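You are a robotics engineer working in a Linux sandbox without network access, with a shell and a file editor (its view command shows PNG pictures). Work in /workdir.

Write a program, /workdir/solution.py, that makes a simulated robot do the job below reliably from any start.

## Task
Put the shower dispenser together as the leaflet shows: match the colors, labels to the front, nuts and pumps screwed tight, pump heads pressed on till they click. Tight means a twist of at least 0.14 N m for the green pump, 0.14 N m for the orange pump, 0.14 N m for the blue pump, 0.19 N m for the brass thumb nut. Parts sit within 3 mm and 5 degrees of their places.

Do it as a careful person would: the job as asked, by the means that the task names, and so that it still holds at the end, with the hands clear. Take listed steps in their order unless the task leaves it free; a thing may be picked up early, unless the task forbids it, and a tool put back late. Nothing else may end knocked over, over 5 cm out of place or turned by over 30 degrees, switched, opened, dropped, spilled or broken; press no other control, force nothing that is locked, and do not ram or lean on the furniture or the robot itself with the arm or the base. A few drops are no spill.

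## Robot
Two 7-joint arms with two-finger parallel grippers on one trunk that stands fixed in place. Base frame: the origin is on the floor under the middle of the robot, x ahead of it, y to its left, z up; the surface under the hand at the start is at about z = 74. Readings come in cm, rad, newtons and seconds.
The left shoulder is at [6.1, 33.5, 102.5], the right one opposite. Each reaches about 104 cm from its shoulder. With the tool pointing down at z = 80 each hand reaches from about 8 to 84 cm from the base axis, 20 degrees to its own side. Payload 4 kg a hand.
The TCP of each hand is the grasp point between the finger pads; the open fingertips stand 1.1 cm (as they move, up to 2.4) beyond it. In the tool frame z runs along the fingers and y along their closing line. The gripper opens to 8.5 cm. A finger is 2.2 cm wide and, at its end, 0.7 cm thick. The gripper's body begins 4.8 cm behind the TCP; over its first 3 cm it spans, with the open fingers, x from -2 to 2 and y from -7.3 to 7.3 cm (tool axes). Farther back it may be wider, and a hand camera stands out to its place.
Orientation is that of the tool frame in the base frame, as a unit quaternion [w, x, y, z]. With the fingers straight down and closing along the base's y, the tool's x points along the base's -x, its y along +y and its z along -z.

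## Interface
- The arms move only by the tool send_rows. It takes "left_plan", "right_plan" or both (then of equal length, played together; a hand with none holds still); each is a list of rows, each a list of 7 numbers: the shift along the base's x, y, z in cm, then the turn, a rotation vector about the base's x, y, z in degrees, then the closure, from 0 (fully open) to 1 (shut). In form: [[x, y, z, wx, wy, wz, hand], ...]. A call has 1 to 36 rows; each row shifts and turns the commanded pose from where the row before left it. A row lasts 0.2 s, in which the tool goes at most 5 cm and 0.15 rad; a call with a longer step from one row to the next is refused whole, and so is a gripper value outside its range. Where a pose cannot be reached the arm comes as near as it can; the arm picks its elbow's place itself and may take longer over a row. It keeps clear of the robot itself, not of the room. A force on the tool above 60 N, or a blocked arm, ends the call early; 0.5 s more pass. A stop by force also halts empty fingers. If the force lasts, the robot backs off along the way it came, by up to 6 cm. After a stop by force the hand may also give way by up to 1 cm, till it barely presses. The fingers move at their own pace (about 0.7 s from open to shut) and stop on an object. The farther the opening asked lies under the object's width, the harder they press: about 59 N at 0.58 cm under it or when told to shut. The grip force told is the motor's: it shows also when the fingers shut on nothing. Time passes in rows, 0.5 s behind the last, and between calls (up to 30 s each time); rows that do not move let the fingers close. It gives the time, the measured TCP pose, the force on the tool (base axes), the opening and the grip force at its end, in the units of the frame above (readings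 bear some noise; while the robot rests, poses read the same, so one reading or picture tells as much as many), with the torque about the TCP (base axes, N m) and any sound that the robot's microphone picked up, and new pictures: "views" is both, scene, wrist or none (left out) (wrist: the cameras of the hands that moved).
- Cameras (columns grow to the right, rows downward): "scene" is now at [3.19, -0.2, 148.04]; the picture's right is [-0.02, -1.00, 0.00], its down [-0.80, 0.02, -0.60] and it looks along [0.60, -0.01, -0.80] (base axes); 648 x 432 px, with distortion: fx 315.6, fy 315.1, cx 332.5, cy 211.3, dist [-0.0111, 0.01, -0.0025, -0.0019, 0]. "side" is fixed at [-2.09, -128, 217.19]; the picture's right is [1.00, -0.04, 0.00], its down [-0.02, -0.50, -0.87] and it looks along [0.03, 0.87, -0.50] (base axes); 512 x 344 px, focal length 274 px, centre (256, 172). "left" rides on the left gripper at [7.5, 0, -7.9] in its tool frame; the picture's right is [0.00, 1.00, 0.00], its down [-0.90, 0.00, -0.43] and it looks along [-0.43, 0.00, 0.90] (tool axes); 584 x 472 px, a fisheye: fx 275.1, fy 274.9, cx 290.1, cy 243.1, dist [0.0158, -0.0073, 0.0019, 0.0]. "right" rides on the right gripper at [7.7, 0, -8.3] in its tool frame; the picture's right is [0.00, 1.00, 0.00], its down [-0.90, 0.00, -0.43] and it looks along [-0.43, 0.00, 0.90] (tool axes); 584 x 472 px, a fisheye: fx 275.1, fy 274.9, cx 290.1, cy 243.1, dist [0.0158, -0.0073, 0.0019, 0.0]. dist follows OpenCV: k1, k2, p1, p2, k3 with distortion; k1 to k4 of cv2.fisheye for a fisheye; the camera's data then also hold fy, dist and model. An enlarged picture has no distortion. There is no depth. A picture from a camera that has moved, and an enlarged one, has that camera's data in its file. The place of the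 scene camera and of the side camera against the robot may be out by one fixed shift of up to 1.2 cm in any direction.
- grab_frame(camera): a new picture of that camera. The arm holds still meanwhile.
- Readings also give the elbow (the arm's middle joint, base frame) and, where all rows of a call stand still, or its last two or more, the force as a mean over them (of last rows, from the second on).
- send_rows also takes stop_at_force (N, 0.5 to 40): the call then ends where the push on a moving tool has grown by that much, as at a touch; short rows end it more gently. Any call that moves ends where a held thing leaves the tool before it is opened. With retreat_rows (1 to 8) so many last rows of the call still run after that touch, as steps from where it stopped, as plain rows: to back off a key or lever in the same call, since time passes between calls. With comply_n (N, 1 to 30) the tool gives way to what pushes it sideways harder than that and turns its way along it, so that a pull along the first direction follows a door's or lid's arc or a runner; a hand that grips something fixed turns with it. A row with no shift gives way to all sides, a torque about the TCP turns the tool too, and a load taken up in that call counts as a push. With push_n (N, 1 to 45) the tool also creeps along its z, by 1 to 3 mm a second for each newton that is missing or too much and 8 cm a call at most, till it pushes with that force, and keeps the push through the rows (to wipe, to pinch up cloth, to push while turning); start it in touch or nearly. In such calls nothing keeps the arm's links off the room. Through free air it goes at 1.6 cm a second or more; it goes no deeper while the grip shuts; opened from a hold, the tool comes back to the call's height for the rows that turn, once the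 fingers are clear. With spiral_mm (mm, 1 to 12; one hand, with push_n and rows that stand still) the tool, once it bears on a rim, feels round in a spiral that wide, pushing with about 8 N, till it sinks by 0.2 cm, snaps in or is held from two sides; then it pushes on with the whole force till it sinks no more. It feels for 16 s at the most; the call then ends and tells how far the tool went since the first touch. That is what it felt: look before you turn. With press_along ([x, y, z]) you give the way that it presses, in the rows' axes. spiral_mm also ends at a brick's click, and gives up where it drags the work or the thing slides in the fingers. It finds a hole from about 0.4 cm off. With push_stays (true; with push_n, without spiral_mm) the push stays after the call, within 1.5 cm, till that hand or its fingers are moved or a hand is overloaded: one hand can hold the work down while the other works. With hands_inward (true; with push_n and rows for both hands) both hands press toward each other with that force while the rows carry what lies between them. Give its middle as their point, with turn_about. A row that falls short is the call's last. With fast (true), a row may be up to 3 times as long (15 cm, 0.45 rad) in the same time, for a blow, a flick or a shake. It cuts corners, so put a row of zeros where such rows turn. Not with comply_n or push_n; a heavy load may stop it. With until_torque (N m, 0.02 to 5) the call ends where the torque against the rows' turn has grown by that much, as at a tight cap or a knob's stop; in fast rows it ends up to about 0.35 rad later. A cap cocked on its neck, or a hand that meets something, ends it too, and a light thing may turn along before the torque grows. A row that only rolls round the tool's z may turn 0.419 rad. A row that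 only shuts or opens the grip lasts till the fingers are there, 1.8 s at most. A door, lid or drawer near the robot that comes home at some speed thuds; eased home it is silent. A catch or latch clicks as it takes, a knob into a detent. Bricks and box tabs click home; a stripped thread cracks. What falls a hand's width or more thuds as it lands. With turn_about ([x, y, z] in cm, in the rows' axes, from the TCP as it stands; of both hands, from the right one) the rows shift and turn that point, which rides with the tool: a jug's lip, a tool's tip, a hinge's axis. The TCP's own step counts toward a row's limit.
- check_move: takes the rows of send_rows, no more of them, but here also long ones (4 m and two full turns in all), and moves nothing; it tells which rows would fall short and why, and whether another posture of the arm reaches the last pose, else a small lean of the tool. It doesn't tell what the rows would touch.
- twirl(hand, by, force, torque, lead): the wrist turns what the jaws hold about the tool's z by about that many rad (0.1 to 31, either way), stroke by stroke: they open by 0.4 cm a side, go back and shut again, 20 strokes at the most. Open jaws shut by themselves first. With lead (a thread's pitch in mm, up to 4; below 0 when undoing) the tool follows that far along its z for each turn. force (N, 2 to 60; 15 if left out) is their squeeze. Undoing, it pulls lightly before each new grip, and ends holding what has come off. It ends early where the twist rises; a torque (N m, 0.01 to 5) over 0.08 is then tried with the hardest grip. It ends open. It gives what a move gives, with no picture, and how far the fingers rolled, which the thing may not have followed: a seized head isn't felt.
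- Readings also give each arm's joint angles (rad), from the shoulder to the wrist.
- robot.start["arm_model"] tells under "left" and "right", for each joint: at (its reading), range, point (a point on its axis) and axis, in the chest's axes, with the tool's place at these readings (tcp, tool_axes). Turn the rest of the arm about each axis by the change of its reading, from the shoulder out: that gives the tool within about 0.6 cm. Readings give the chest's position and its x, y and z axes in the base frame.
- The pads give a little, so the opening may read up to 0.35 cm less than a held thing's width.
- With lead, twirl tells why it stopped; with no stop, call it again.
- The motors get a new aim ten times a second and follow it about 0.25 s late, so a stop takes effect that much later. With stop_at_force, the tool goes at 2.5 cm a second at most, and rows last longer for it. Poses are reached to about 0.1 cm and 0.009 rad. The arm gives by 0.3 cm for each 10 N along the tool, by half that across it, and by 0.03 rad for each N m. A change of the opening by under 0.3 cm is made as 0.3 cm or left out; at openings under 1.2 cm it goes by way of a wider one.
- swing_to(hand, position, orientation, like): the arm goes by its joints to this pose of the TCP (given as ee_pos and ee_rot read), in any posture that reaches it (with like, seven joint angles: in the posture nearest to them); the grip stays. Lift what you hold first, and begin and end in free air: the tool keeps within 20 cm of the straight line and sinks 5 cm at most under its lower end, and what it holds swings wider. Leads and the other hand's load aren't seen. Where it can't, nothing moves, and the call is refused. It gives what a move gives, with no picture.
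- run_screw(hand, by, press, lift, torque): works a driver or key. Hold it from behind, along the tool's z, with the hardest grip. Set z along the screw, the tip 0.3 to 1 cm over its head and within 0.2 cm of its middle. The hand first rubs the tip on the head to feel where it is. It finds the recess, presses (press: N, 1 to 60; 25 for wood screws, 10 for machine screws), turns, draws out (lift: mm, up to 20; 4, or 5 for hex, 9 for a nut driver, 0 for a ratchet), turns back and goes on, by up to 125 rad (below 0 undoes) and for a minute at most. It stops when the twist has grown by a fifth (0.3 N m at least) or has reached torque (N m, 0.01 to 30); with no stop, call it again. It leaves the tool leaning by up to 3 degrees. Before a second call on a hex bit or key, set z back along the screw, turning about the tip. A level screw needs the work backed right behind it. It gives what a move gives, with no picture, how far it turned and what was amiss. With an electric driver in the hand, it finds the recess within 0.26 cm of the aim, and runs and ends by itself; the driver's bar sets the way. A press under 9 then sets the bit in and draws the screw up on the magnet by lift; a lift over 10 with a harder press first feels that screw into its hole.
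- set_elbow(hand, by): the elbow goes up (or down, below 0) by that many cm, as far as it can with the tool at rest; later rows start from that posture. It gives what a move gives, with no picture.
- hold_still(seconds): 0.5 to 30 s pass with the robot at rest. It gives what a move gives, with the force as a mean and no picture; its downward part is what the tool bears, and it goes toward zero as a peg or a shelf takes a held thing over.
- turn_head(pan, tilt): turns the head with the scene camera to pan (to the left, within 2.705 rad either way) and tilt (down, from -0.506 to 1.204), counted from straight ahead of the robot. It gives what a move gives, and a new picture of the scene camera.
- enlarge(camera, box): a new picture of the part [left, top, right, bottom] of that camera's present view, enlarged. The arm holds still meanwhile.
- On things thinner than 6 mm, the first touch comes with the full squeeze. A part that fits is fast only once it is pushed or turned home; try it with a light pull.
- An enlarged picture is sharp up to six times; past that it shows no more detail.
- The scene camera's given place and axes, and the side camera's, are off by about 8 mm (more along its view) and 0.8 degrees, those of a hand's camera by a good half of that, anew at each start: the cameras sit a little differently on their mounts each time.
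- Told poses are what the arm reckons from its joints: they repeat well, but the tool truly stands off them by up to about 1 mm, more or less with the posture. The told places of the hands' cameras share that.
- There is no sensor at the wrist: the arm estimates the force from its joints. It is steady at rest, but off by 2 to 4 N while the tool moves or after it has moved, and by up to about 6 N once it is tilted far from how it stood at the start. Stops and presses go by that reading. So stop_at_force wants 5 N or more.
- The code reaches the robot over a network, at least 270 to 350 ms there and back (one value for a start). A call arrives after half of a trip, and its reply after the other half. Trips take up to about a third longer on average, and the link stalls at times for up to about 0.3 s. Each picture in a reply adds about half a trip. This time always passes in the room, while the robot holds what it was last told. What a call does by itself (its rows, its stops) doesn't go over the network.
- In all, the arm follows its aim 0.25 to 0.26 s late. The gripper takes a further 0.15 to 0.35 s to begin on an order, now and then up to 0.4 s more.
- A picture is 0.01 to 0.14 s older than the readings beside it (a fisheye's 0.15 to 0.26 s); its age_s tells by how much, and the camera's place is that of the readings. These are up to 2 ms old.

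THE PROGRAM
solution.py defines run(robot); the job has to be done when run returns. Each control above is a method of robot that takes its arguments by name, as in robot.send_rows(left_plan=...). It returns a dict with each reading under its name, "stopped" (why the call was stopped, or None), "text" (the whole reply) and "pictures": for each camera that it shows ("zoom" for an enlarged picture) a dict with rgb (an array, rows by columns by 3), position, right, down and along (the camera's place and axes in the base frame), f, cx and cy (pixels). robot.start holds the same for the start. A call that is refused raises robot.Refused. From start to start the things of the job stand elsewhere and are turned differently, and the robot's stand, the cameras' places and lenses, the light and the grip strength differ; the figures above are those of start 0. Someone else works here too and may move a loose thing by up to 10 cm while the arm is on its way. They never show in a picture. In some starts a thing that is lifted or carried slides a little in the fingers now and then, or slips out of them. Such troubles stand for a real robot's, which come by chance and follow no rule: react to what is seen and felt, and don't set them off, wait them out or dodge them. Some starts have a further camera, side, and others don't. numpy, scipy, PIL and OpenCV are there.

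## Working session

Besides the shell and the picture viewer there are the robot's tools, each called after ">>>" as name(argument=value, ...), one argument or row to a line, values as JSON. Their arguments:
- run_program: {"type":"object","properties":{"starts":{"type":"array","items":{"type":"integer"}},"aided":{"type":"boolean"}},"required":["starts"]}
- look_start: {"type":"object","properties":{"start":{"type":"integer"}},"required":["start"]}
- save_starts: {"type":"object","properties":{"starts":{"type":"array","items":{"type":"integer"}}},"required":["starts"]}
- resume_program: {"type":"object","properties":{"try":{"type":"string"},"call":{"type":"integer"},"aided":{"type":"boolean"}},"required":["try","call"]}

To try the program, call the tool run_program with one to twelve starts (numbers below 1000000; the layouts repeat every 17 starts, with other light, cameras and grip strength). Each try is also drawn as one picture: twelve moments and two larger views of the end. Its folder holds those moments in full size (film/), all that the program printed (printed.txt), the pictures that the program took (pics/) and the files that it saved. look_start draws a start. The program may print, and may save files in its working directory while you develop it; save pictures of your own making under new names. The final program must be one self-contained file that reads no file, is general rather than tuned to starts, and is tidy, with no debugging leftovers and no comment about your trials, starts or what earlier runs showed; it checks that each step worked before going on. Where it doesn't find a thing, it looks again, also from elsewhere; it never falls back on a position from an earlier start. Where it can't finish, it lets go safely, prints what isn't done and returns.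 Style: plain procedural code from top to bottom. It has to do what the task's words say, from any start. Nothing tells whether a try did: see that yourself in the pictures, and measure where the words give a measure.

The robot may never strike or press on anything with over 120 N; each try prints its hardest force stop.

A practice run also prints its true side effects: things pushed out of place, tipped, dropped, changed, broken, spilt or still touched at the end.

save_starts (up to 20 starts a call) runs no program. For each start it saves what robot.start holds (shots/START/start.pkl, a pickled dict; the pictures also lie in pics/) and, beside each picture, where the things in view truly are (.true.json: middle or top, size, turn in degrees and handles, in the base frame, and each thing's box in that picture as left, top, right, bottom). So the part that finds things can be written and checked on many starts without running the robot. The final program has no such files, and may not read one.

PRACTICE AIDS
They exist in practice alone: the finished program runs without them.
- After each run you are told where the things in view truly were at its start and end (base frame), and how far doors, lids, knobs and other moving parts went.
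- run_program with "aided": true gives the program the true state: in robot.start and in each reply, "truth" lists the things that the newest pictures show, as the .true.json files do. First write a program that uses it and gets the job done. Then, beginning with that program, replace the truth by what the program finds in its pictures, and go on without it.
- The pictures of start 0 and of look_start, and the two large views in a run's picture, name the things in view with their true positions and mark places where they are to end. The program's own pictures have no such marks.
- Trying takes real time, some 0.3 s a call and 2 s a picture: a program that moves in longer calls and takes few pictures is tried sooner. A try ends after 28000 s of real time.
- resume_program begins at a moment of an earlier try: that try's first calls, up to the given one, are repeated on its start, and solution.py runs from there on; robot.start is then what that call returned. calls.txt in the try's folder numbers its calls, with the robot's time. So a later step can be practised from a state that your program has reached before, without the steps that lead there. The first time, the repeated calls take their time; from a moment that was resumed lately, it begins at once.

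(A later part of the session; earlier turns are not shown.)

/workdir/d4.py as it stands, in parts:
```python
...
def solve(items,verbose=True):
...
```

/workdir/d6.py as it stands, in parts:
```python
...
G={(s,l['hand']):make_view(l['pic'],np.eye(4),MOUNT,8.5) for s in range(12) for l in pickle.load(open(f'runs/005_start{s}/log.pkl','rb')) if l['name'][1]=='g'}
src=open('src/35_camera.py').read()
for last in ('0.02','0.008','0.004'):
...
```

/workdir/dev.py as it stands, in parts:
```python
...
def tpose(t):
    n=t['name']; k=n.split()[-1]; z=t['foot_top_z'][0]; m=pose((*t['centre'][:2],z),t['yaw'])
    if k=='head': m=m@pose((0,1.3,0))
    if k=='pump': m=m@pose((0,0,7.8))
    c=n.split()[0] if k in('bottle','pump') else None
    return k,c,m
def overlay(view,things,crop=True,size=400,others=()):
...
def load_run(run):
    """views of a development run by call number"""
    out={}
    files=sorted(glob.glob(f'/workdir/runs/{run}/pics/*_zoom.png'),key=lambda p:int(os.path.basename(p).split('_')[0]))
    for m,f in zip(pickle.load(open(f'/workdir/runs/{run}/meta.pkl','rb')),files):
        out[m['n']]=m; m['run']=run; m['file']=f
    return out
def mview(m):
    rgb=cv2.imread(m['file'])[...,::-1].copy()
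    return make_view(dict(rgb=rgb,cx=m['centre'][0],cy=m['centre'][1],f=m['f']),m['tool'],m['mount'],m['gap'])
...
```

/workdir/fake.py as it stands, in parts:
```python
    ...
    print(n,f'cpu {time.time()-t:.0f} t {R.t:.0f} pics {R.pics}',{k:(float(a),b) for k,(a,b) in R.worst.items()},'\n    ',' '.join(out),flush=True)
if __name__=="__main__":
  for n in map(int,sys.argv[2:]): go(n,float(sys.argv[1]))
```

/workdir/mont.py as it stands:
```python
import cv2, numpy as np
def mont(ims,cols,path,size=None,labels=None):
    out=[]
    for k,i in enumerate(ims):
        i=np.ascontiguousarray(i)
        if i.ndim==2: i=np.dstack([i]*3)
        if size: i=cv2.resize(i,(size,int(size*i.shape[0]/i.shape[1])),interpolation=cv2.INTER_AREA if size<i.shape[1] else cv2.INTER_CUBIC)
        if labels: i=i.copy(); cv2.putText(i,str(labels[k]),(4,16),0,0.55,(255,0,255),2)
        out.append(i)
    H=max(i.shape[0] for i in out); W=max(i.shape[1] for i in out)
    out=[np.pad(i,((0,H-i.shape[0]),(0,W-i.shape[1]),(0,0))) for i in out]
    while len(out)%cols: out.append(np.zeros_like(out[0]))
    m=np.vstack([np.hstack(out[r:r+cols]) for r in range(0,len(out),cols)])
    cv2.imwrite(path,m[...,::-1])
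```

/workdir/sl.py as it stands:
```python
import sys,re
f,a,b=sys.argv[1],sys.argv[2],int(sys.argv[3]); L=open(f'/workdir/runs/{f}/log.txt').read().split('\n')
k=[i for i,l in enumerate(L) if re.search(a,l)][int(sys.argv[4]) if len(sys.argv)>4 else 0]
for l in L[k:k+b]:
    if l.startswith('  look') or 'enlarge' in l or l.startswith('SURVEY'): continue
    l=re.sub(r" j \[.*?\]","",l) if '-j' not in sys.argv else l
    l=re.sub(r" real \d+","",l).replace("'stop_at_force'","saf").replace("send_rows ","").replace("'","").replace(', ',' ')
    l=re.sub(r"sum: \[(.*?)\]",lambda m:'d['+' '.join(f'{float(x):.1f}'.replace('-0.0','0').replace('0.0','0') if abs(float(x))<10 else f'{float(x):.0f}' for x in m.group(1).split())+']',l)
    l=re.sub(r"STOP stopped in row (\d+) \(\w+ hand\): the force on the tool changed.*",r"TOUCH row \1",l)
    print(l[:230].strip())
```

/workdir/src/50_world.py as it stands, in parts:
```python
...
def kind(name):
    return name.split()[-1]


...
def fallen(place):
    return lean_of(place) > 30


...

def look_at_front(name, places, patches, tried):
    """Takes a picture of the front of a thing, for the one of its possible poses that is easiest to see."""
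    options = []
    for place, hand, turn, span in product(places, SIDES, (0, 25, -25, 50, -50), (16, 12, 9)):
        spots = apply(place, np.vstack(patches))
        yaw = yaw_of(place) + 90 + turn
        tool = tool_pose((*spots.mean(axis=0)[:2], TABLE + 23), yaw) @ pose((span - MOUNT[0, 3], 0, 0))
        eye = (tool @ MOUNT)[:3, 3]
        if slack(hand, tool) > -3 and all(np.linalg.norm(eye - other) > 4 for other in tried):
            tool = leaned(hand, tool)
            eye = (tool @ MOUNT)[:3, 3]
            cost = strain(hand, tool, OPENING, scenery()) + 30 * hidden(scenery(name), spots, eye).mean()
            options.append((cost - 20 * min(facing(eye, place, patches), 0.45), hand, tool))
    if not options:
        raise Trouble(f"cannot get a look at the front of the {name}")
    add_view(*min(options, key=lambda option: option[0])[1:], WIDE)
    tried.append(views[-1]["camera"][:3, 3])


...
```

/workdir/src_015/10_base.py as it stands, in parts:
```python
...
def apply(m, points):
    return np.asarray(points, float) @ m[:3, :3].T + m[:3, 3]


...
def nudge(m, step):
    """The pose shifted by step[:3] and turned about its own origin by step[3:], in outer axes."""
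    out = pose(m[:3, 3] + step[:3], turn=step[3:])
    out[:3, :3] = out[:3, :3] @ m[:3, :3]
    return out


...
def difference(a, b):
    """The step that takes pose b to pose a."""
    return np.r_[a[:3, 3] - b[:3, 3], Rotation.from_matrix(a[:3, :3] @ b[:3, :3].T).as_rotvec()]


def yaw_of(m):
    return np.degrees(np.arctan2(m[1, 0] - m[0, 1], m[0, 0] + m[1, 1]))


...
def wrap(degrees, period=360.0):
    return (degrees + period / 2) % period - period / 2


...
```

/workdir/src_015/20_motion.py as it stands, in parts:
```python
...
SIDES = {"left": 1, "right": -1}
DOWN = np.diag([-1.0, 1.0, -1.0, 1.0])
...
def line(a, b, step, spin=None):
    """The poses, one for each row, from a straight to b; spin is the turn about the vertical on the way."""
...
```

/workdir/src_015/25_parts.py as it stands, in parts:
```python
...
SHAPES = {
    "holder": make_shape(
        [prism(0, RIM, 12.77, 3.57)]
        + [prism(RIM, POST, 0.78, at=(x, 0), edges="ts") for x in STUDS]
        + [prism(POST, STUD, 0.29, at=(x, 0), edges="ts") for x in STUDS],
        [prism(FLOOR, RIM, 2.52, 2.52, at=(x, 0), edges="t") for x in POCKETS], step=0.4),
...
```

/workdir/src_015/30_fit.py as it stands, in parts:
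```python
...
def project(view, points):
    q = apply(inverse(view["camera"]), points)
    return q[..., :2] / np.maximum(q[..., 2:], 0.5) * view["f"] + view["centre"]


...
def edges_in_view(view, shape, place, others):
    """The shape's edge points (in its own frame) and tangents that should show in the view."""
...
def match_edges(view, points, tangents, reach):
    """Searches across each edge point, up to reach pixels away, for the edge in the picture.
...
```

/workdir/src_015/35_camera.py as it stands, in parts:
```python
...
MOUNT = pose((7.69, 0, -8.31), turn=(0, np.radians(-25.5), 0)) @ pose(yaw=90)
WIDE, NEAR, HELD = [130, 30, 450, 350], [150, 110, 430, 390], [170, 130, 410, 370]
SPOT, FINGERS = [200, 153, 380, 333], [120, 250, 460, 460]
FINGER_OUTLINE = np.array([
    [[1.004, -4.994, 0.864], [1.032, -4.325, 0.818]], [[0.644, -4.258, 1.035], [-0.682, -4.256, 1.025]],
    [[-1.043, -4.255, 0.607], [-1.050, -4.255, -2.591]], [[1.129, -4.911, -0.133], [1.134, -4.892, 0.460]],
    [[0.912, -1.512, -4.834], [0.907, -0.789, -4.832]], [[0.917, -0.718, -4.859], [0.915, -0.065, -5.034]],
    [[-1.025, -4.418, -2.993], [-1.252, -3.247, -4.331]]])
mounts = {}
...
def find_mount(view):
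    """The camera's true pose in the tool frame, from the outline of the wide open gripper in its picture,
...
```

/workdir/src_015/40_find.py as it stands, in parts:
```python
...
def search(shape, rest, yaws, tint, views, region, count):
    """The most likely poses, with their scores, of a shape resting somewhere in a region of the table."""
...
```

View /workdir/pics/q1.png

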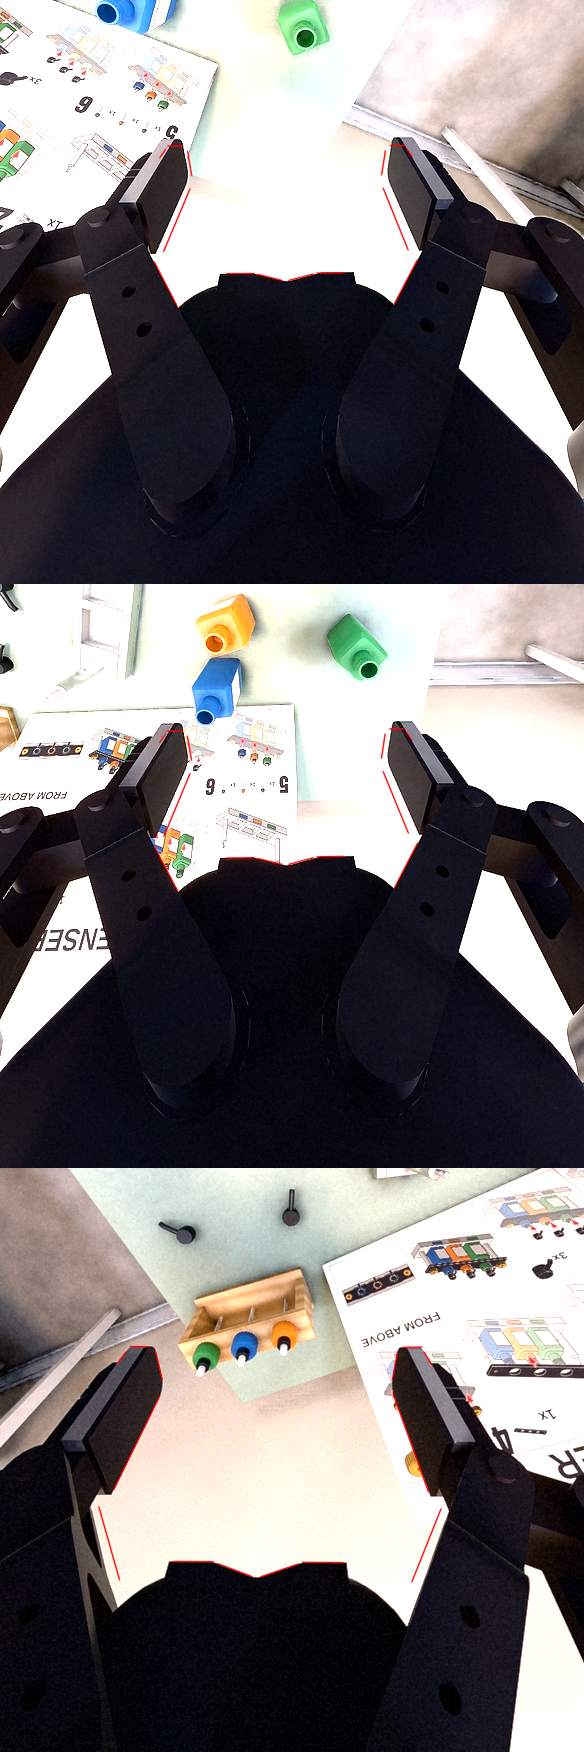

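```bash
cd /workdir; cat > q2.py <<'E'
from dev import *
import dev
# true mount from the true poses of things in all views of a run
def true_mount(V,hand):
    ms=[m for m in V.values() if m['hand']==hand and m['tag'] in('survey','take','examine','look_at_front') and not m['load']][:14]
    mt=find_mount(mview([m for m in V.values() if m['hand']==hand and m['box']==FINGERS][0]))[0]
    vs=[(mview(m),m) for m in ms]
    for reach in (14,10,7,5,3,2.5,2.5):
        R=[];Mi=[];St=[]
        for v,m in vs:
            cam=m['tool']@mt; v=dict(v,camera=cam)
            T=[(SHAPES[k],p) for k,c,p in (tpose(t) for t in m['truth'] if t['tilt']<2) if k in('holder','bottle','bar','nut','head','pump')]
            for i,(sh,p) in enumerate(T):
                P,Tg=edges_in_view(v,sh,p,T[:i]+T[i+1:])
                if len(P)<4: continue
                P=apply(p,P); o,s,shift=match_edges(v,P,Tg@p[:3,:3].T,reach)
                rows=-np.c_[shift,np.cross(P-cam[:3,3],shift)]@np.kron(np.eye(2),m['tool'][:3,:3])
                R.append(rows);Mi.append(o);St.append(s)
        R=np.vstack(R);Mi=np.concatenate(Mi);St=np.concatenate(St);step=np.zeros(6)
        for _ in range(6):
            W=R.T*(St>4)/(1+((Mi-R@step)/(reach/3))**2); step=np.linalg.solve(W@R+1e-2*np.eye(6),W@Mi)
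        mt=nudge(mt,step)
    return mt,np.mean(np.abs(Mi)<1.3)
K=[1,1,1,57.3,57.3,57.3]
if __name__=='__main__':
    dev.FINGER_OUTLINE=dev.FINGER_OUTLINE[:6]; TM={}
    for run in sys.argv[1:] if (sys:=__import__('sys')) else 0:
        V=load_run(run)
        for hand in SIDES:
            tm,sh=true_mount(V,hand); TM[run,hand]=tm
            print(run,hand,'true',(difference(tm,MOUNT)*K).round(2),round(sh,2))
            for m in [m for m in V.values() if m['hand']==hand and m['box']==FINGERS]:
                mt,s=find_mount(mview(m)); print('     6 segs err',(difference(mt,tm)*K).round(2),round(s,2))
    pickle.dump(TM,open('tm016.pkl','wb'))
E
python3 q2.py 016_start41 016_start42 016_start43 016_start44
```

```text
016_start41 left true [ 0.25  0.28  0.26 -0.34 -0.34  0.04] 0.9
     6 segs err [ 0.01 -0.    0.03  0.03  0.17 -0.13] 0.99
016_start41 right true [-0.05 -0.55 -0.44 -0.23 -0.03 -0.17] 0.8
     6 segs err [ 0.03 -0.    0.02 -0.02 -0.06 -0.  ] 1.0
016_start42 left true [ 0.17 -0.08 -0.29 -0.22  0.15 -0.26] 0.89
     6 segs err [-0.02 -0.01 -0.04  0.04  0.08 -0.01] 0.99
016_start42 right true [-0.19  0.25 -0.18 -0.05 -0.9   0.16] 0.62
     6 segs err [ 0.    0.03 -0.09 -0.    0.57  0.2 ] 0.86
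016_start43 left true [-0.01  0.04 -1.24 -0.78 -0.29  0.14] 0.81
     6 segs err [-0.05  0.06 -0.08  0.12  0.19  0.02] 0.94
     6 segs err [-0.05  0.07 -0.08  0.16  0.21  0.03] 0.99
     6 segs err [-0.05  0.06 -0.08  0.12  0.18  0.01] 0.99
     6 segs err [-0.05  0.07 -0.07  0.12  0.17  0.04] 1.0
     6 segs err [ 0.41  0.11 -0.42  0.27  0.19 -0.92] 0.49
     6 segs err [ 0.36  0.04 -0.39  0.76  0.22  0.34] 0.36
016_start43 right true [0.22 0.61 0.75 0.24 0.21 0.08] 0.89
     6 segs err [ 0.04  0.04  0.02  0.11 -0.33  0.06] 0.99
016_start44 left true [-0.36  0.28  0.19 -0.24 -0.46  0.27] 0.87
     6 segs err [-0.06  0.03 -0.02  0.06  0.27 -0.01] 0.95
016_start44 right true [-0.37 -0.09 -0.71 -0.17  0.16  0.18] 0.84
     6 segs err [ 0.06  0.07  0.08  0.08 -0.05  0.07] 1.0
```

```bash
cd /workdir; grep -lE "yaw -17.8" runs/01*/log.txt; python3 sl.py 016_start42 "INSTALL blue bottle" 52 | cut -c1-190; cat > q3.py <<'E'
from dev import *
V=load_run('016_start42')
ms=[m for m in V.values() if m['tag']=='set_down' and m['job'] in('blue bottle','green head','blue head')]+[m for m in V.values() if m['tag']=='look_at_seated' and m['job'] in('green head','blue head')]
ims=[]
for m in ms:
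    v=mview(m); n=m['job']; p=m['tool']@m['load']['inside'] if m['load'] else m['things'][n]
    ims.append(overlay(v,[(SHAPES[kind(n)],p)],size=420)); print(m['n'],n,[(t['name'],t['centre'],t['yaw'],t['tilt']) for t in m['truth'] if t['centre'][2]>88])
cv2.imwrite('pics/q3.png',np.vstack([np.hstack(ims[:3]),np.hstack(ims[3:6])])[...,::-1])
E
python3 q3.py
```

```text
runs/012_start17/log.txt
INSTALL blue bottle
64 l {n: 36 d[21 37 -0.1 -11 -5.9 237]} t 213.4 p [73.21 31.05 96.99] yaw -93.2 lean 5.4 F [2.3 -0.5 0.6] Tz 0.03 gap 8.53 0.0
65 l {n: 9 d[4.2 7.5 0 -4.8 -1.4 47]} t 216.0 p [77.46 38.56 97.04] yaw -45.6 lean 6.4 F [1.9 -1.5 0.8] Tz 0.04 gap 8.53 0.0
PLAN blue bottle left pitch 0.0 0.03 end [62.08 -8.35 74.81] cost 9.44
67 l {n: 11 d[2.5 -5.7 -4.5 6.1 -1.9 -50]} t 219.6 p [79.98 32.87 92.45] yaw -95.6 lean 8.4 F [-1.0 -1.8 2.1] Tz 0.11 gap 6.64 0.0
68 l {saf: 10 n: 3 d[0 0 -1.1 0.1 0.8 -0.2]} t 221.3 p [79.98 32.89 91.34] yaw -96.1 lean 7.8 F [-2.1 -2.8 1.5] Tz 0.2 gap 6.64 0.1
FIT take blue bottle share [0.93] moved [-0.02 -0.03 0.0] err [-0.01 -0.03 -0.02] yaw -0.4 lean 0.0/0
70 l {saf: 8 n: 7 d[0.1 0 -8.2 0.2 3.3 -0.3]} t 226.1 p [80.13 32.9 83.12] yaw -96.3 lean 4.3 F [0.4 -0.6 0.7] Tz 0.03 gap 6.64 0.0
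71 l {n: 1 d[0 0 0 0 0 0]} t 228.4 p [80.17 32.9 83.19] yaw -96.3 lean 4.3 F [0.6 -0.3 0.7] Tz 0.02 gap 4.93 53.8
72 l {n: 33 d[-19 -41 22 26 -10 -166]} t 235.9 p [60.97 -7.66 105.12] yaw 95.1 lean 8.4 F [1.2 -0.4 -0.3] Tz -0.02 gap 4.93 53.8
73 l {saf: 10 n: 4 d[0.6 -0.3 -6.4 2.6 3.2 0.1]} t 239.7 p [61.59 -7.93 98.61] yaw 95.0 lean 4.5 F [3.7 -0.5 1.8] Tz 0.05 gap 4.93 53.3
LOAD blue bottle share [0.48 0.44 0.4 0.48 0.39 0.34 0.28 0.33 0.28] moved [0.03 0.02 -0.09 0.3 -0.06 -0.13] err [0.3 -0.26 0.4] yaw 0.2 lean 4.4/8
FIT set_down holder share [0.86] moved [-0.01 0.07 -0.0] err [0.11 -0.01 0.01] yaw 0.0 lean 0.0/0
75 l {saf: 8 n: 14 d[0.5 -0.3 -12 2.6 3.6 -0.1]} t 246.7 p [62.06 -8.23 86.4] yaw 95.1 lean 0.6 F [1.1 -0.7 1.2] Tz 0.12 gap 4.93 53.3
76 l {saf: 7 n: 15 d[0.1 0 -4.1 0 -0.2 -0.2]} t 248.9 p [62.2 -8.31 85.85] yaw 94.8 lean 0.5 F [0.0 0.8 2.3] Tz 0.03 gap 4.93 52.1  TOUCH row 7
77 l {n: 2 d[0 0 0.6 0 0 0]} t 250.1 p [62.19 -8.3 86.42] yaw 94.8 lean 0.5 F [0.2 -0.5 -0.6] Tz -0.04 gap 4.93 52.3
78 l {saf: 7 n: 15 d[0.1 0.1 -4.1 0 0 0.1]} t 252.2 p [62.29 -8.28 85.86] yaw 94.8 lean 0.5 F [0.0 2.0 0.6] Tz 0.08 gap 4.93 52.0  TOUCH row 6
79 l {n: 2 d[0 0 0.6 0 0 0]} t 253.4 p [62.19 -8.27 86.39] yaw 94.8 lean 0.4 F [0.0 0.5 -2.6] Tz 0.07 gap 4.87 51.8
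80 l {saf: 7 n: 15 d[-0.2 0 -4.0 -0.5 -0.2 0.1]} t 255.6 p [62.06 -8.27 85.83] yaw 94.9 lean 0.5 F [1.0 0.2 -1.8] Tz 0.17 gap 4.87 51.3  TOUCH row 7
81 l {n: 2 d[0 0 0.6 0 0 0]} t 256.9 p [62.0 -8.26 86.4] yaw 94.8 lean 0.5 F [-0.3 -1.3 -0.1] Tz 0.14 gap 4.87 50.3
82 l {saf: 7 n: 15 d[0.1 0.2 -4.1 0.1 0.3 0.1]} t 258.9 p [62.2 -8.13 85.87] yaw 95.4 lean 0.7 F [0.8 0.8 2.3] Tz 0.15 gap 4.87 50.9  TOUCH row 6
83 l {n: 2 d[0 0 0.6 0 0 0]} t 260.1 p [62.17 -8.01 86.47] yaw 95.4 lean 0.7 F [2.5 -0.5 1.3] Tz -0.03 gap 4.87 50.8
84 l {saf: 7 n: 16 d[-0.1 -0.4 -4.1 0.2 -0.1 -0.5]} t 262.2 p [62.08 -8.46 85.87] yaw 94.9 lean 0.7 F [1.0 -0.6 3.7] Tz -0.03 gap 4.87 50.3  TOUCH row 7
85 l {n: 2 d[0 0 0.6 0 0 0]} t 263.4 p [62.07 -8.43 86.42] yaw 94.9 lean 0.7 F [2.6 -2.5 -1.7] Tz -0.13 gap 4.87 50.1
86 l {n: 8 d[-0.1 0.3 12 -2.5 -3.7 0]} t 265.9 p [62.01 -8.15 98.65] yaw 94.7 lean 4.4 F [0.7 -2.6 2.4] Tz 0.04 gap 4.87 49.9
LOAD blue bottle share [0.66 0.43 0.53 0.64 0.47 0.48 0.41 0.4 0.27] moved [-0.03 -0.05 -0.04 0.2 -0.3 -0.16] err [0.4 -0.18 0.38] yaw 0.0 lean 4.4/6
FIT set_down holder share [0.85] moved [0.03 0.03 -0.0] err [0.14 0.03 0.01] yaw -0.0 lean 0.0/0
88 l {saf: 8 n: 14 d[0.1 -0.1 -12 1.8 4.0 -0.1]} t 272.9 p [62.1 -8.24 86.36] yaw 94.8 lean 1.3 F [0.3 -0.4 0.0] Tz 0.02 gap 4.84 49.5
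89 l {saf: 7 n: 15 d[0 0 -4.1 0.5 -0.2 -0.1]} t 275.0 p [62.17 -8.29 85.89] yaw 94.8 lean 0.9 F [1.1 -0.3 1.9] Tz 0.1 gap 4.84 50.2  TOUCH row 6
90 l {n: 2 d[0 0 0.6 0 0 0]} t 276.2 p [62.12 -8.2 86.5] yaw 94.8 lean 0.9 F [1.0 -1.0 0.2] Tz -0.04 gap 4.84 49.5
91 l {saf: 7 n: 15 d[0.2 0.1 -4.2 0.1 -0.1 -0.1]} t 278.3 p [62.28 -8.11 85.86] yaw 94.6 lean 0.6 F [1.2 -1.1 -0.3] Tz 0.06 gap 4.84 49.2  TOUCH row 7
92 l {n: 2 d[0 0 0.6 0 0 0]} t 279.5 p [62.31 -8.09 86.49] yaw 94.8 lean 0.6 F [0.4 -0.5 0.1] Tz 0.03 gap 4.84 49.7
93 l {saf: 7 n: 16 d[-0.3 -0.3 -4.2 -0.1 0.2 -0.1]} t 283.1 p [61.96 -8.31 83.95] yaw 94.8 lean 0.6 F [1.2 -0.1 -0.5] Tz -0.04 gap 4.81 48.3  TOUCH row 14
DOWN blue bottle [-0.14 -0.08 0.05]
94 l {n: 1 d[0 0 0 0 0 0]} t 284.5 p [61.96 -8.31 83.95] yaw 94.8 lean 0.6 F [1.4 -0.2 -0.6] Tz -0.04 gap 6.67 0.2
95 l {n: 8 d[0 0 8.0 -0.3 -0.4 0]} t 286.9 p [61.95 -8.29 91.97] yaw 94.5 lean 0.7 F [2.5 -1.6 2.1] Tz -0.13 gap 6.67 0.0
FIT look_at_seated blue bottle share [0.82] moved [0.1 -0.05 0.05] err [0.05 -0.08 0.11] yaw -1.6 lean 0.1/0
97 l {n: 13 d[-9.6 -4.2 5.0 0.8 -0.7 -66]} t 291.1 p [52.36 -12.54 96.99] yaw 28.5 lean 0.4 F [-0.2 1.2 1.5] Tz -0.03 gap 8.47 0.0
INSTALL bar
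PLAN bar left pitch 0.01 0.03 end [61.54 -2.08 85.21] cost 1.4
99 l {n: 12 d[-3.2 37 -4.5 0.4 0.2 61]} t 295.3 p [49.17 24.23 92.52] yaw 88.9 lean 0.2 F [1.3 -1.6 -0.5] Tz 0.02 gap 6.21 0.1
100 l {saf: 10 n: 6 d[0 -0.1 -13 0.1 0 0.3]} t 301.9 p [49.15 24.14 79.02] yaw 89.4 lean 0.3 F [1.8 0.2 1.1] Tz -0.03 gap 6.21 0.1
FIT take bar share [0.94] moved [0.01 0.02 0.03] err [0.01 -0.01 0.02] yaw 0.1 lean 0.0/0
102 l {saf: 8 n: 3 d[0.1 0.1 -2.6 -0.3 0 -0.3]} t 304.6 p [49.23 24.19 76.43] yaw 88.9 lean 0.3 F [2.8 -1.8 0.4] Tz -0.08 gap 6.21 0.1
103 l {n: 1 d[0 0 0 0 0 0]} t 306.7 p [49.24 24.18 76.47] yaw 88.9 lean 0.3 F [1.5 -1.2 3.2] Tz -0.11 gap 4.41 52.7
74 blue bottle [('blue body wash bottle', [61.8, -8.1, 96.1], -85.0, 8)]
87 blue bottle [('blue body wash bottle', [62.2, -8.3, 96.1], -85.0, 6)]
297 green head [('pump head', [59.6, 4.2, 94.2], -96.0, 1)]
332 blue head [('pump head', [59.5, 4.2, 90.4], -99.0, 1), ('pump head', [60.1, -2.2, 90.3], -85.0, 0), ('pump head', [60.7, -8.0, 94.2], -96.0, 1)]
307 green head [('pump head', [59.5, 4.2, 90.4], -99.0, 2)]
341 blue head [('pump head', [59.5, 4.2, 90.4], -99.0, 1), ('pump head', [60.1, -2.2, 90.3], -85.0, 0), ('pump head', [60.7, -8.1, 90.3], -99.0, 0)]
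```

View /workdir/pics/q3.png

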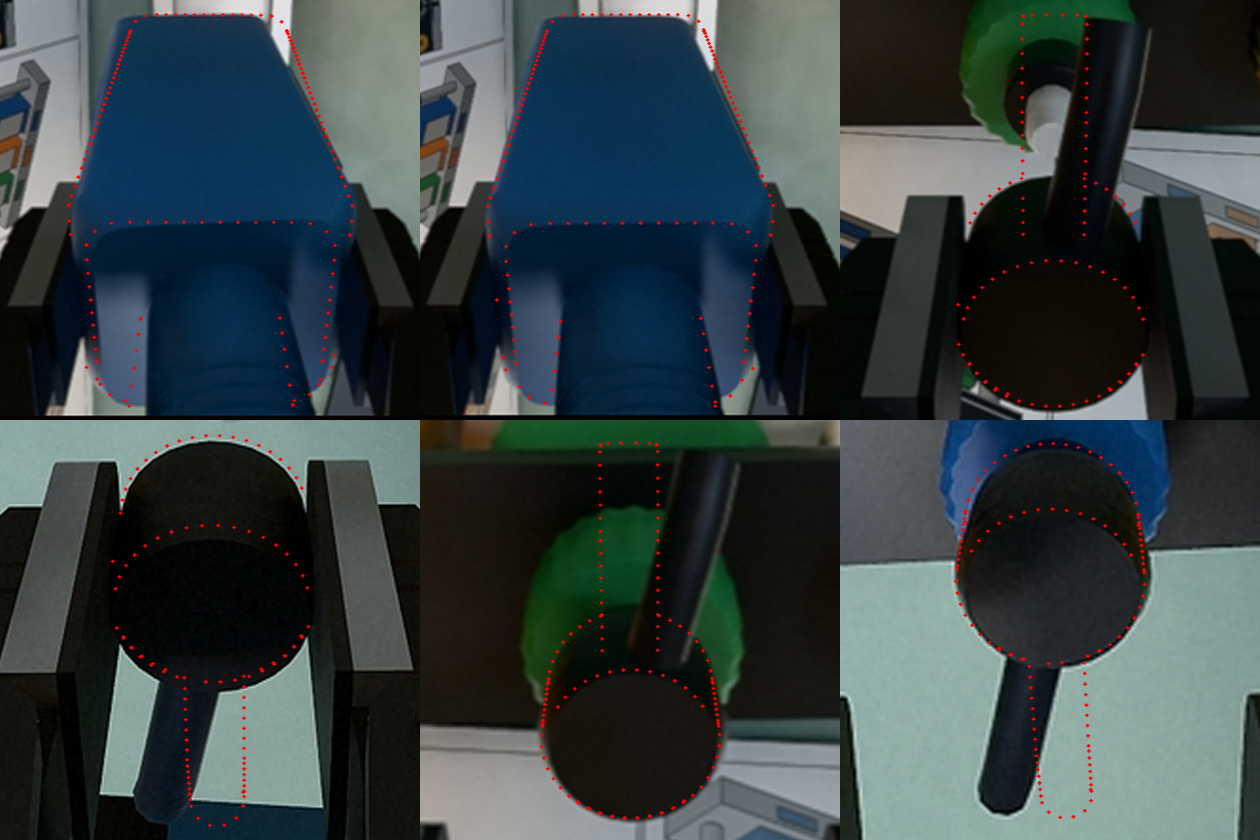

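```bash
cd /workdir; cat > q4.py <<'E'
from dev import *
import re
for run in sorted(os.listdir('runs')):
    if run<'012' or not os.path.exists(f'runs/{run}/meta.pkl') or run=='016_start41': continue
    M=pickle.load(open(f'runs/{run}/meta.pkl','rb')); L=open(f'runs/{run}/log.txt').read().split('\n'); out=[]
    for a,b in zip(M,M[1:]):
        if a['tag']=='take' and b['tag']=='set_down' and not fallen(a['things'][a['job']]):
            n=a['job']; k=kind(n)
            def near(m,p):
                C=[(np.linalg.norm(tpose(t)[2][:3,3]-p[:3,3]),i,t) for i,t in enumerate(m['truth']) if t['name'].split()[-1]==k]
                return min(C)[2] if C else None
            ta,tb=near(a,a['things'][n]),near(b,b['tool']@b['load']['inside'])
            l=[x for x in L if re.match(r'\s+(\d+) send_rows',x) and a['n']<int(x.split()[0])<b['n'] and re.search(r'gap \S+ [3-6]\d\.',x)]
            if not(ta and tb and l): continue
            y=float(re.search(r' yaw (\S+)',l[0]).group(1)); g=re.search(r'gap (\S+)',l[0]).group(1)
            rel=wrap(ta['yaw']-y); d=wrap(tb['yaw']-yaw_of(b['tool']@DOWN)-rel)
            out.append(f"{k[:2]}{d:+.0f}"+(f"({rel:.0f},{g},{b['gap']})" if k=='head' else ''))
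    print(run,' '.join(out))
E
python3 q4.py
```

```text
012_start17 bo-1 bo-0 bo+0 ba+1 nu-0 nu+1 pu+1 pu+2 pu+3 he+1(-90,2.36,2.36) he+17(-90,2.36,2.33) he+0(-78,2.33,2.33) he+0(-90,2.36,2.36)
012_start18 bo-0 bo-0 bo-0 ba+0 nu+1 nu+0 pu-0 pu-0 pu-0 he-0(90,2.36,2.36) he-0(-90,2.36,2.36) he-1(-90,2.36,2.36)
012_start25 bo+0 bo-0 bo-1 ba-0 nu-0 nu-0 pu-0 pu-0 pu-0 he+1(90,2.37,2.37) he+0(90,2.37,2.37) he+1(-90,2.37,2.37) he-1(90,2.37,2.37) he-0(90,2.37,2.37)
012_start30 bo-0
013_start19 
013_start20 
013_start21 
013_start22 
015_start35 bo+1 bo+0 bo+0 ba+0 nu-0 nu-1 pu+3 pu-0 pu+0 he-0(90,2.36,2.36) he-1(-72,2.32,2.32) he-1(90,2.36,2.36)
015_start36 bo-0
015_start40 nu-1 bo-1 he-0(90,2.35,2.35) bo+0 pu+1 he+1(90,2.35,2.35)
015_start47 bo+0 bo+0 bo-0 ba+0 nu-1 nu-0 pu-1 pu+0 pu-0 he-0(90,2.35,2.35) he-0(90,2.35,2.35) he-0(108,2.33,2.33)
016_start42 bo+0 bo+0 bo-0 ba-0 nu+8 nu-0 pu-0 pu+0 pu-0 he-11(-91,2.35,2.32) he-0(108,2.32,2.32) he-11(90,2.35,2.32)
016_start43 bo+1
016_start44 bo+0 bo+0 bo-1 ba+0 nu+0 nu-0 pu-0 pu+0 pu+0 he-0(89,2.38,2.38) he-0(-90,2.38,2.38) he+0(90,2.38,2.38)
```

```bash
cd /workdir; grep -nE "^(DROPPED|EXAMINE|TROUBLE|GONE|CRASH|near|FIT)" runs/016_start41/log.txt | cut -c1-170; grep -E "twirl" runs/016_start4[24]/log.txt | sed -E "s/.*start(4.).*log.txt: +([0-9]+) twirl.*torque': ([0-9.]+).* t ([0-9.]+).*(STOP.{20}|gap).*EXTRA/\1 \2 \3 \4 \5/" | cut -c1-100
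```

```text
44:FIT take green head share [0.88] moved [-0.01, 0.01, 0.0] err [0.04, 0.03, 0.01] yaw -0.4 lean 0.0/0
52:DROPPED green head [57.6, -31.8, 74.9] 180
59:EXAMINE green head ['0:1.93', '85:1.62', '85:1.71', '180:2.02'] [56.44, -31.16, 75.91] err [-0.04, 0.16, 0.01] lean 180.0/180
64:near view not possible
69:FIT take first nut share [0.89] moved [-0.06, -0.02, 0.0] err [-0.06, -0.05, -0.0] yaw 0.0 lean 0.0/0
77:DROPPED first nut [52.8, -29.8, 75.2] 90
84:EXAMINE first nut ['0:1.70', '90:2.11', '180:1.76'] [53.49, -30.12, 75.32] err [-0.11, 0.13, 0.12] lean 89.5/90
89:FIT take orange head share [0.89] moved [0.0, 0.02, 0.0] err [-0.01, 0.07, 0.0] yaw -0.1 lean 0.0/0
97:DROPPED orange head [49.0, -27.0, 74.9] 85
104:EXAMINE orange head ['0:1.60', '85:1.68', '85:2.08', '180:1.71'] [50.25, -28.09, 75.12] err [-0.0, -0.1, 0.31] lean 84.5/85
109:FIT take blue head share [0.81] moved [-0.04, 0.01, -0.0] err [0.03, 0.01, 0.01] yaw -0.2 lean 0.0/0
117:DROPPED blue head [44.2, -13.1, 74.9] 180
124:EXAMINE blue head ['0:1.89', '85:1.72', '85:1.72', '180:2.02'] [43.45, -12.08, 75.93] err [-0.11, -0.01, 0.03] lean 180.0/180
134:EXAMINE2 blue head ['0:1.80', '85:1.66', '85:1.66', '180:2.04'] err [-0.12, 0.02, 0.07] lean 180.0/180
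139:FIT take second nut share [0.9] moved [-0.06, -0.03, -0.0] err [0.0, 0.01, -0.0] yaw 0.0 lean 0.0/0
147:DROPPED second nut [65.5, -4.5, 75.2] 90
154:EXAMINE second nut ['0:1.64', '90:2.21', '180:1.63'] [65.29, -3.79, 75.34] err [0.09, -0.1, 0.14] lean 90.0/90
160:FIT take first nut share [0.9] moved [0.03, -0.0, -0.0] err [-0.09, 0.11, 0.12] lean 89.5/90
168:GONE first nut
173:FIT take orange head share [0.8] moved [0.07, 0.07, 0.01] err [0.05, -0.03, 0.31] lean 84.5/85
181:DROPPED orange head [49.5, -16.1, 74.9] 180
188:EXAMINE orange head ['0:1.97', '85:1.73', '85:1.73', '180:2.18'] [48.28, -15.72, 75.94] err [0.03, 0.26, 0.04] lean 180.0/180
198:EXAMINE2 orange head ['0:1.86', '85:1.63', '85:1.62', '180:2.16'] err [0.04, 0.23, 0.07] lean 180.0/180
206:FIT take orange head share [0.84] moved [-0.02, -0.0, 0.0] err [0.02, 0.25, 0.07] lean 180.0/180
214:GONE orange head
219:FIT take blue head share [0.98] moved [-0.07, 0.07, -0.01] err [-0.14, 0.05, 0.06] lean 180.0/180
227:DROPPED blue head [48.3, -29.7, 74.9] 0
234:EXAMINE blue head ['0:2.11', '85:1.67', '85:1.67', '180:1.81'] [47.53, -30.69, 74.02] err [0.05, 0.02, 0.02] yaw 0.0 lean 0.0/0
245:EXAMINE2 blue head ['0:2.14', '85:1.58', '85:1.61', '180:1.77'] err [0.02, 0.04, -0.02] yaw -0.2 lean 0.0/0
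252:FIT take blue head share [0.89] moved [-0.0, 0.01, 0.01] err [0.01, 0.05, -0.01] yaw -0.0 lean 0.0/0
260:DROPPED blue head [48.6, -31.0, 74.9] 85
267:EXAMINE blue head ['0:1.72', '85:1.67', '85:2.16', '180:1.74'] [50.16, -30.72, 75.21] err [0.12, 0.24, 0.35] lean 87.2/85
274:FIT take blue head share [0.75] moved [0.02, -0.0, 0.0] err [0.14, 0.23, 0.36] lean 87.2/85
282:DROPPED blue head [54.6, -39.7, 74.9] 85
289:EXAMINE blue head ['0:1.64', '85:1.73', '85:1.99', '180:1.64'] [55.34, -38.27, 75.11] err [-0.23, 0.02, 0.29] lean 85.2/85
297:FIT take blue head share [0.77] moved [-0.03, 0.04, 0.01] err [-0.26, 0.06, 0.29] lean 85.2/85
301:TROUBLE the blue head slipped out of the right hand
311:FIT take blue head share [0.37] moved [0.0, 0.0, 0.0] err [-3.06, -7.24, 0.29] lean 85.2/180
312:TROUBLE the blue head is not where it should be
321:FIT take blue head share [0.26] moved [0.0, 0.0, 0.0] err [-3.06, -7.24, 0.29] lean 85.2/180
322:TROUBLE the blue head is not where it should be
331:FIT take blue head share [0.32] moved [0.0, 0.0, 0.0] err [-3.06, -7.24, 0.29] lean 85.2/180
332:TROUBLE the blue head is not where it should be
341:FIT take blue head share [0.24] moved [0.0, 0.0, 0.0] err [-3.06, -7.24, 0.29] lean 85.2/180
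342:TROUBLE the blue head is not where it should be
351:FIT take blue head share [0.25] moved [0.0, 0.0, 0.0] err [-3.06, -7.24, 0.29] lean 85.2/180
352:TROUBLE the blue head is not where it should be
42 144 0.26 458.3 gap {'fingers rolled': 15.184, 'strokes': 6}
42 149 0.26 532.0 gap {'fingers rolled': 15.184, 'strokes': 6}
42 154 0.26 584.6 STOP the twist at the wr {'fingers rolled': 7.313, 'strokes': 5}
42 155 0.26 596.8 STOP the twist at the wr {'fingers rolled': 0.017, 'strokes': 2}
42 185 0.26 719.5 gap {'fingers rolled': 16.755, 'strokes': 6}
42 191 0.26 798.4 gap {'fingers rolled': 16.755, 'strokes': 6}
42 197 0.26 840.5 STOP the twist at the wr {'fingers rolled': 4.206, 'strokes': 4}
42 198 0.26 852.9 STOP the twist at the wr {'fingers rolled': 0.017, 'strokes': 2}
42 220 0.21000000000000002 971.3 gap {'fingers rolled': 15.184, 'strokes': 6}
42 225 0.21000000000000002 1011.7 STOP the twist at the wr {'fingers rolled': 3.299, 'strokes': 4}
42 226 0.21000000000000002 1024.5 STOP the twist at the wr {'fingers rolled': 0.035, 'strokes': 2}
42 250 0.21000000000000002 1146.3 gap {'fingers rolled': 15.359, 'strokes': 6}
42 255 0.21000000000000002 1185.9 STOP the twist at the wr {'fingers rolled': 3.019, 'strokes': 4}
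42 256 0.21000000000000002 1198.9 STOP the twist at the wr {'fingers rolled': 0.035, 'strokes': 2}
42 278 0.21000000000000002 1313.7 gap {'fingers rolled': 16.581, 'strokes': 6}
42 284 0.21000000000000002 1345.5 STOP the twist at the wr {'fingers rolled': 2.112, 'strokes': 3}
42 285 0.21000000000000002 1359.0 STOP the twist at the wr {'fingers rolled': 0.035, 'strokes': 2}
44 112 0.26 388.1 gap {'fingers rolled': 15.533, 'strokes': 6}
44 117 0.26 462.8 gap {'fingers rolled': 15.533, 'strokes': 6}
44 122 0.26 515.2 STOP the twist at the wr {'fingers rolled': 6.772, 'strokes': 5}
44 123 0.26 529.7 STOP the twist at the wr {'fingers rolled': 0.384, 'strokes': 2}
44 145 0.26 637.9 gap {'fingers rolled': 14.312, 'strokes': 6}
44 150 0.26 709.5 gap {'fingers rolled': 14.312, 'strokes': 6}
44 155 0.26 773.5 STOP the twist at the wr {'fingers rolled': 8.814, 'strokes': 6}
44 156 0.26 785.3 STOP the twist at the wr {'fingers rolled': 0.017, 'strokes': 2}
44 178 0.21000000000000002 900.6 gap {'fingers rolled': 15.359, 'strokes': 6}
44 183 0.21000000000000002 940.5 STOP the twist at the wr {'fingers rolled': 3.037, 'strokes': 4}
44 184 0.21000000000000002 953.3 STOP the twist at the wr {'fingers rolled': 0.035, 'strokes': 2}
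44 208 0.21000000000000002 1072.6 gap {'fingers rolled': 15.184, 'strokes': 6}
44 213 0.21000000000000002 1113.2 STOP the twist at the wr {'fingers rolled': 3.299, 'strokes': 4}
44 214 0.21000000000000002 1126.0 STOP the twist at the wr {'fingers rolled': 0.035, 'strokes': 2}
44 238 0.21000000000000002 1246.6 gap {'fingers rolled': 15.01, 'strokes': 6}
44 243 0.21000000000000002 1286.8 STOP the twist at the wr {'fingers rolled': 3.578, 'strokes': 4}
44 244 0.21000000000000002 1300.0 STOP the twist at the wr {'fingers rolled': 0.052, 'strokes': 2}
```

```bash
cd /workdir; python3 - <<'E'
p='src/35_camera.py'; s=open(p).read()
s=s.replace("""[0.915, -0.065, -5.034]],
    [[-1.025, -4.418, -2.993], [-1.252, -3.247, -4.331]]])""","""[0.915, -0.065, -5.034]]])""")
s=s.replace("SPOT, FINGERS = [200, 153, 380, 333]","SPOT, FINGERS = [190, 165, 390, 365]")
open(p,'w').write(s)
E
cat > q5.py <<'E'
from q2 import *
TM=pickle.load(open('tm016.pkl','rb'))
ims=[]
for run,hand in (('016_start42','right'),('016_start43','right')):
    V=load_run(run); m=[m for m in V.values() if m['hand']==hand and m['box']==FINGERS][0]
    v=mview(m); mt,sh=find_mount(v); Z=2; im=cv2.resize(np.clip(v['rgb'].astype(float)*1.5,0,255).astype(np.uint8),None,fx=Z,fy=Z,interpolation=cv2.INTER_CUBIC)
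    ends=np.vstack([FINGER_OUTLINE, FINGER_OUTLINE[:, ::-1] * [1, -1, 1]])
    for c,col in ((mt,(255,0,0)),(TM[run,hand],(0,90,255))):
        for a,b in (project(dict(v,camera=c),ends)+0.5)*Z-0.5: cv2.line(im,tuple((a*16).astype(int)),tuple((b*16).astype(int)),col,1,cv2.LINE_AA,4)
    ims.append(im[220:860])
cv2.imwrite('pics/q1.png',np.vstack(ims)[...,::-1])
E
python3 q5.py; grep -E "^(SURVEY|FIT take|MOUNT)" runs/016_start42/log.txt | cut -c1-130
```

```text
MOUNT [0.14, -0.09, -0.33, -0.19, 0.26, -0.27] 0.85
MOUNT [-0.2, 0.28, -0.26, -0.04, -0.29, 0.41] 0.82
SURVEY holder [61.53, -2.11, 74.02] 1.93 err [0.13, -0.01, 0.02] yaw 0.6 lean 0.0/0
SURVEY stand [64.68, -32.67, 73.98] 1.37 err [0.28, -0.37, -0.02] yaw -0.2 lean 0.0/0
SURVEY green bottle [63.47, 28.57, 73.99] 2.08 err [-0.03, -0.03, -0.01] yaw -0.9 lean 0.0/0
SURVEY orange bottle [45.91, -5.26, 74.02] 1.94 err [0.11, 0.14, 0.02] yaw -0.2 lean 0.0/0
SURVEY blue bottle [80.32, 32.9, 73.98] 2.0 err [0.02, 0.0, -0.02] yaw 0.2 lean 0.0/0
SURVEY bar [49.19, 24.17, 74.0] 2.47 err [-0.01, -0.03, -0.0] yaw 0.2 lean 0.0/0
SURVEY first nut [38.59, -29.13, 74.0] 2.07 err [-0.01, 0.07, 0.0] yaw -0.0 lean 0.0/0
SURVEY second nut [45.15, -22.43, 74.01] 1.97 err [0.05, 0.07, 0.01] yaw 0.0 lean 0.0/0
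SURVEY green pump [65.11, -37.77, 83.98] 1.82 err [0.21, -0.27, -0.02] yaw 0.0 lean 0.0/0
SURVEY orange pump [64.07, -27.23, 83.94] 1.58 err [0.27, -0.13, -0.06] yaw -0.0 lean 0.0/0
SURVEY blue pump [64.59, -32.42, 83.94] 1.89 err [0.19, -0.12, -0.06] yaw -0.0 lean 0.0/0
SURVEY green head [50.62, -12.01, 74.02] 1.85 err [0.14, 0.06, 0.02] yaw -0.0 lean 0.0/0
SURVEY orange head [53.7, -24.79, 73.99] 1.81 err [0.09, -0.02, -0.01] yaw 0.1 lean 0.0/0
SURVEY blue head [45.2, -36.96, 73.99] 1.75 err [-0.05, -0.03, -0.01] yaw -1.9 lean 0.0/0
FIT take green bottle share [0.86] moved [0.01, 0.0, -0.0] err [-0.02, -0.03, -0.01] yaw -0.1 lean 0.0/0
FIT take orange bottle share [0.97] moved [-0.09, -0.13, -0.0] err [0.01, 0.02, 0.01] yaw 0.0 lean 0.0/0
FIT take blue bottle share [0.93] moved [-0.02, -0.03, 0.0] err [-0.01, -0.03, -0.02] yaw -0.4 lean 0.0/0
FIT take bar share [0.94] moved [0.01, 0.02, 0.03] err [0.01, -0.01, 0.02] yaw 0.1 lean 0.0/0
FIT take first nut share [0.85] moved [0.15, -0.08, 0.0] err [0.15, -0.0, 0.0] yaw 0.0 lean 0.0/0
FIT take second nut share [0.87] moved [0.07, -0.02, -0.0] err [0.12, 0.05, 0.0] yaw -0.0 lean 0.0/0
FIT take green pump share [0.94] moved [-0.08, 0.16, 0.0] err [0.12, -0.11, -0.01] yaw -0.0 lean 0.0/0
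FIT take orange pump share [0.99] moved [-0.09, 0.0, 0.01] err [0.18, -0.12, -0.05] yaw -0.0 lean 0.0/0
FIT take blue pump share [0.95] moved [-0.09, 0.05, 0.01] err [0.1, -0.07, -0.06] yaw 0.0 lean 0.0/0
FIT take green head share [0.77] moved [-0.12, -0.09, -0.0] err [0.02, -0.03, 0.01] yaw 0.4 lean 0.0/0
FIT take orange head share [0.86] moved [-0.02, -0.01, 0.0] err [0.06, -0.03, -0.01] yaw -0.1 lean 0.0/0
FIT take blue head share [0.91] moved [0.14, 0.01, -0.0] err [0.1, -0.01, -0.01] yaw -0.2 lean 0.0/0
```

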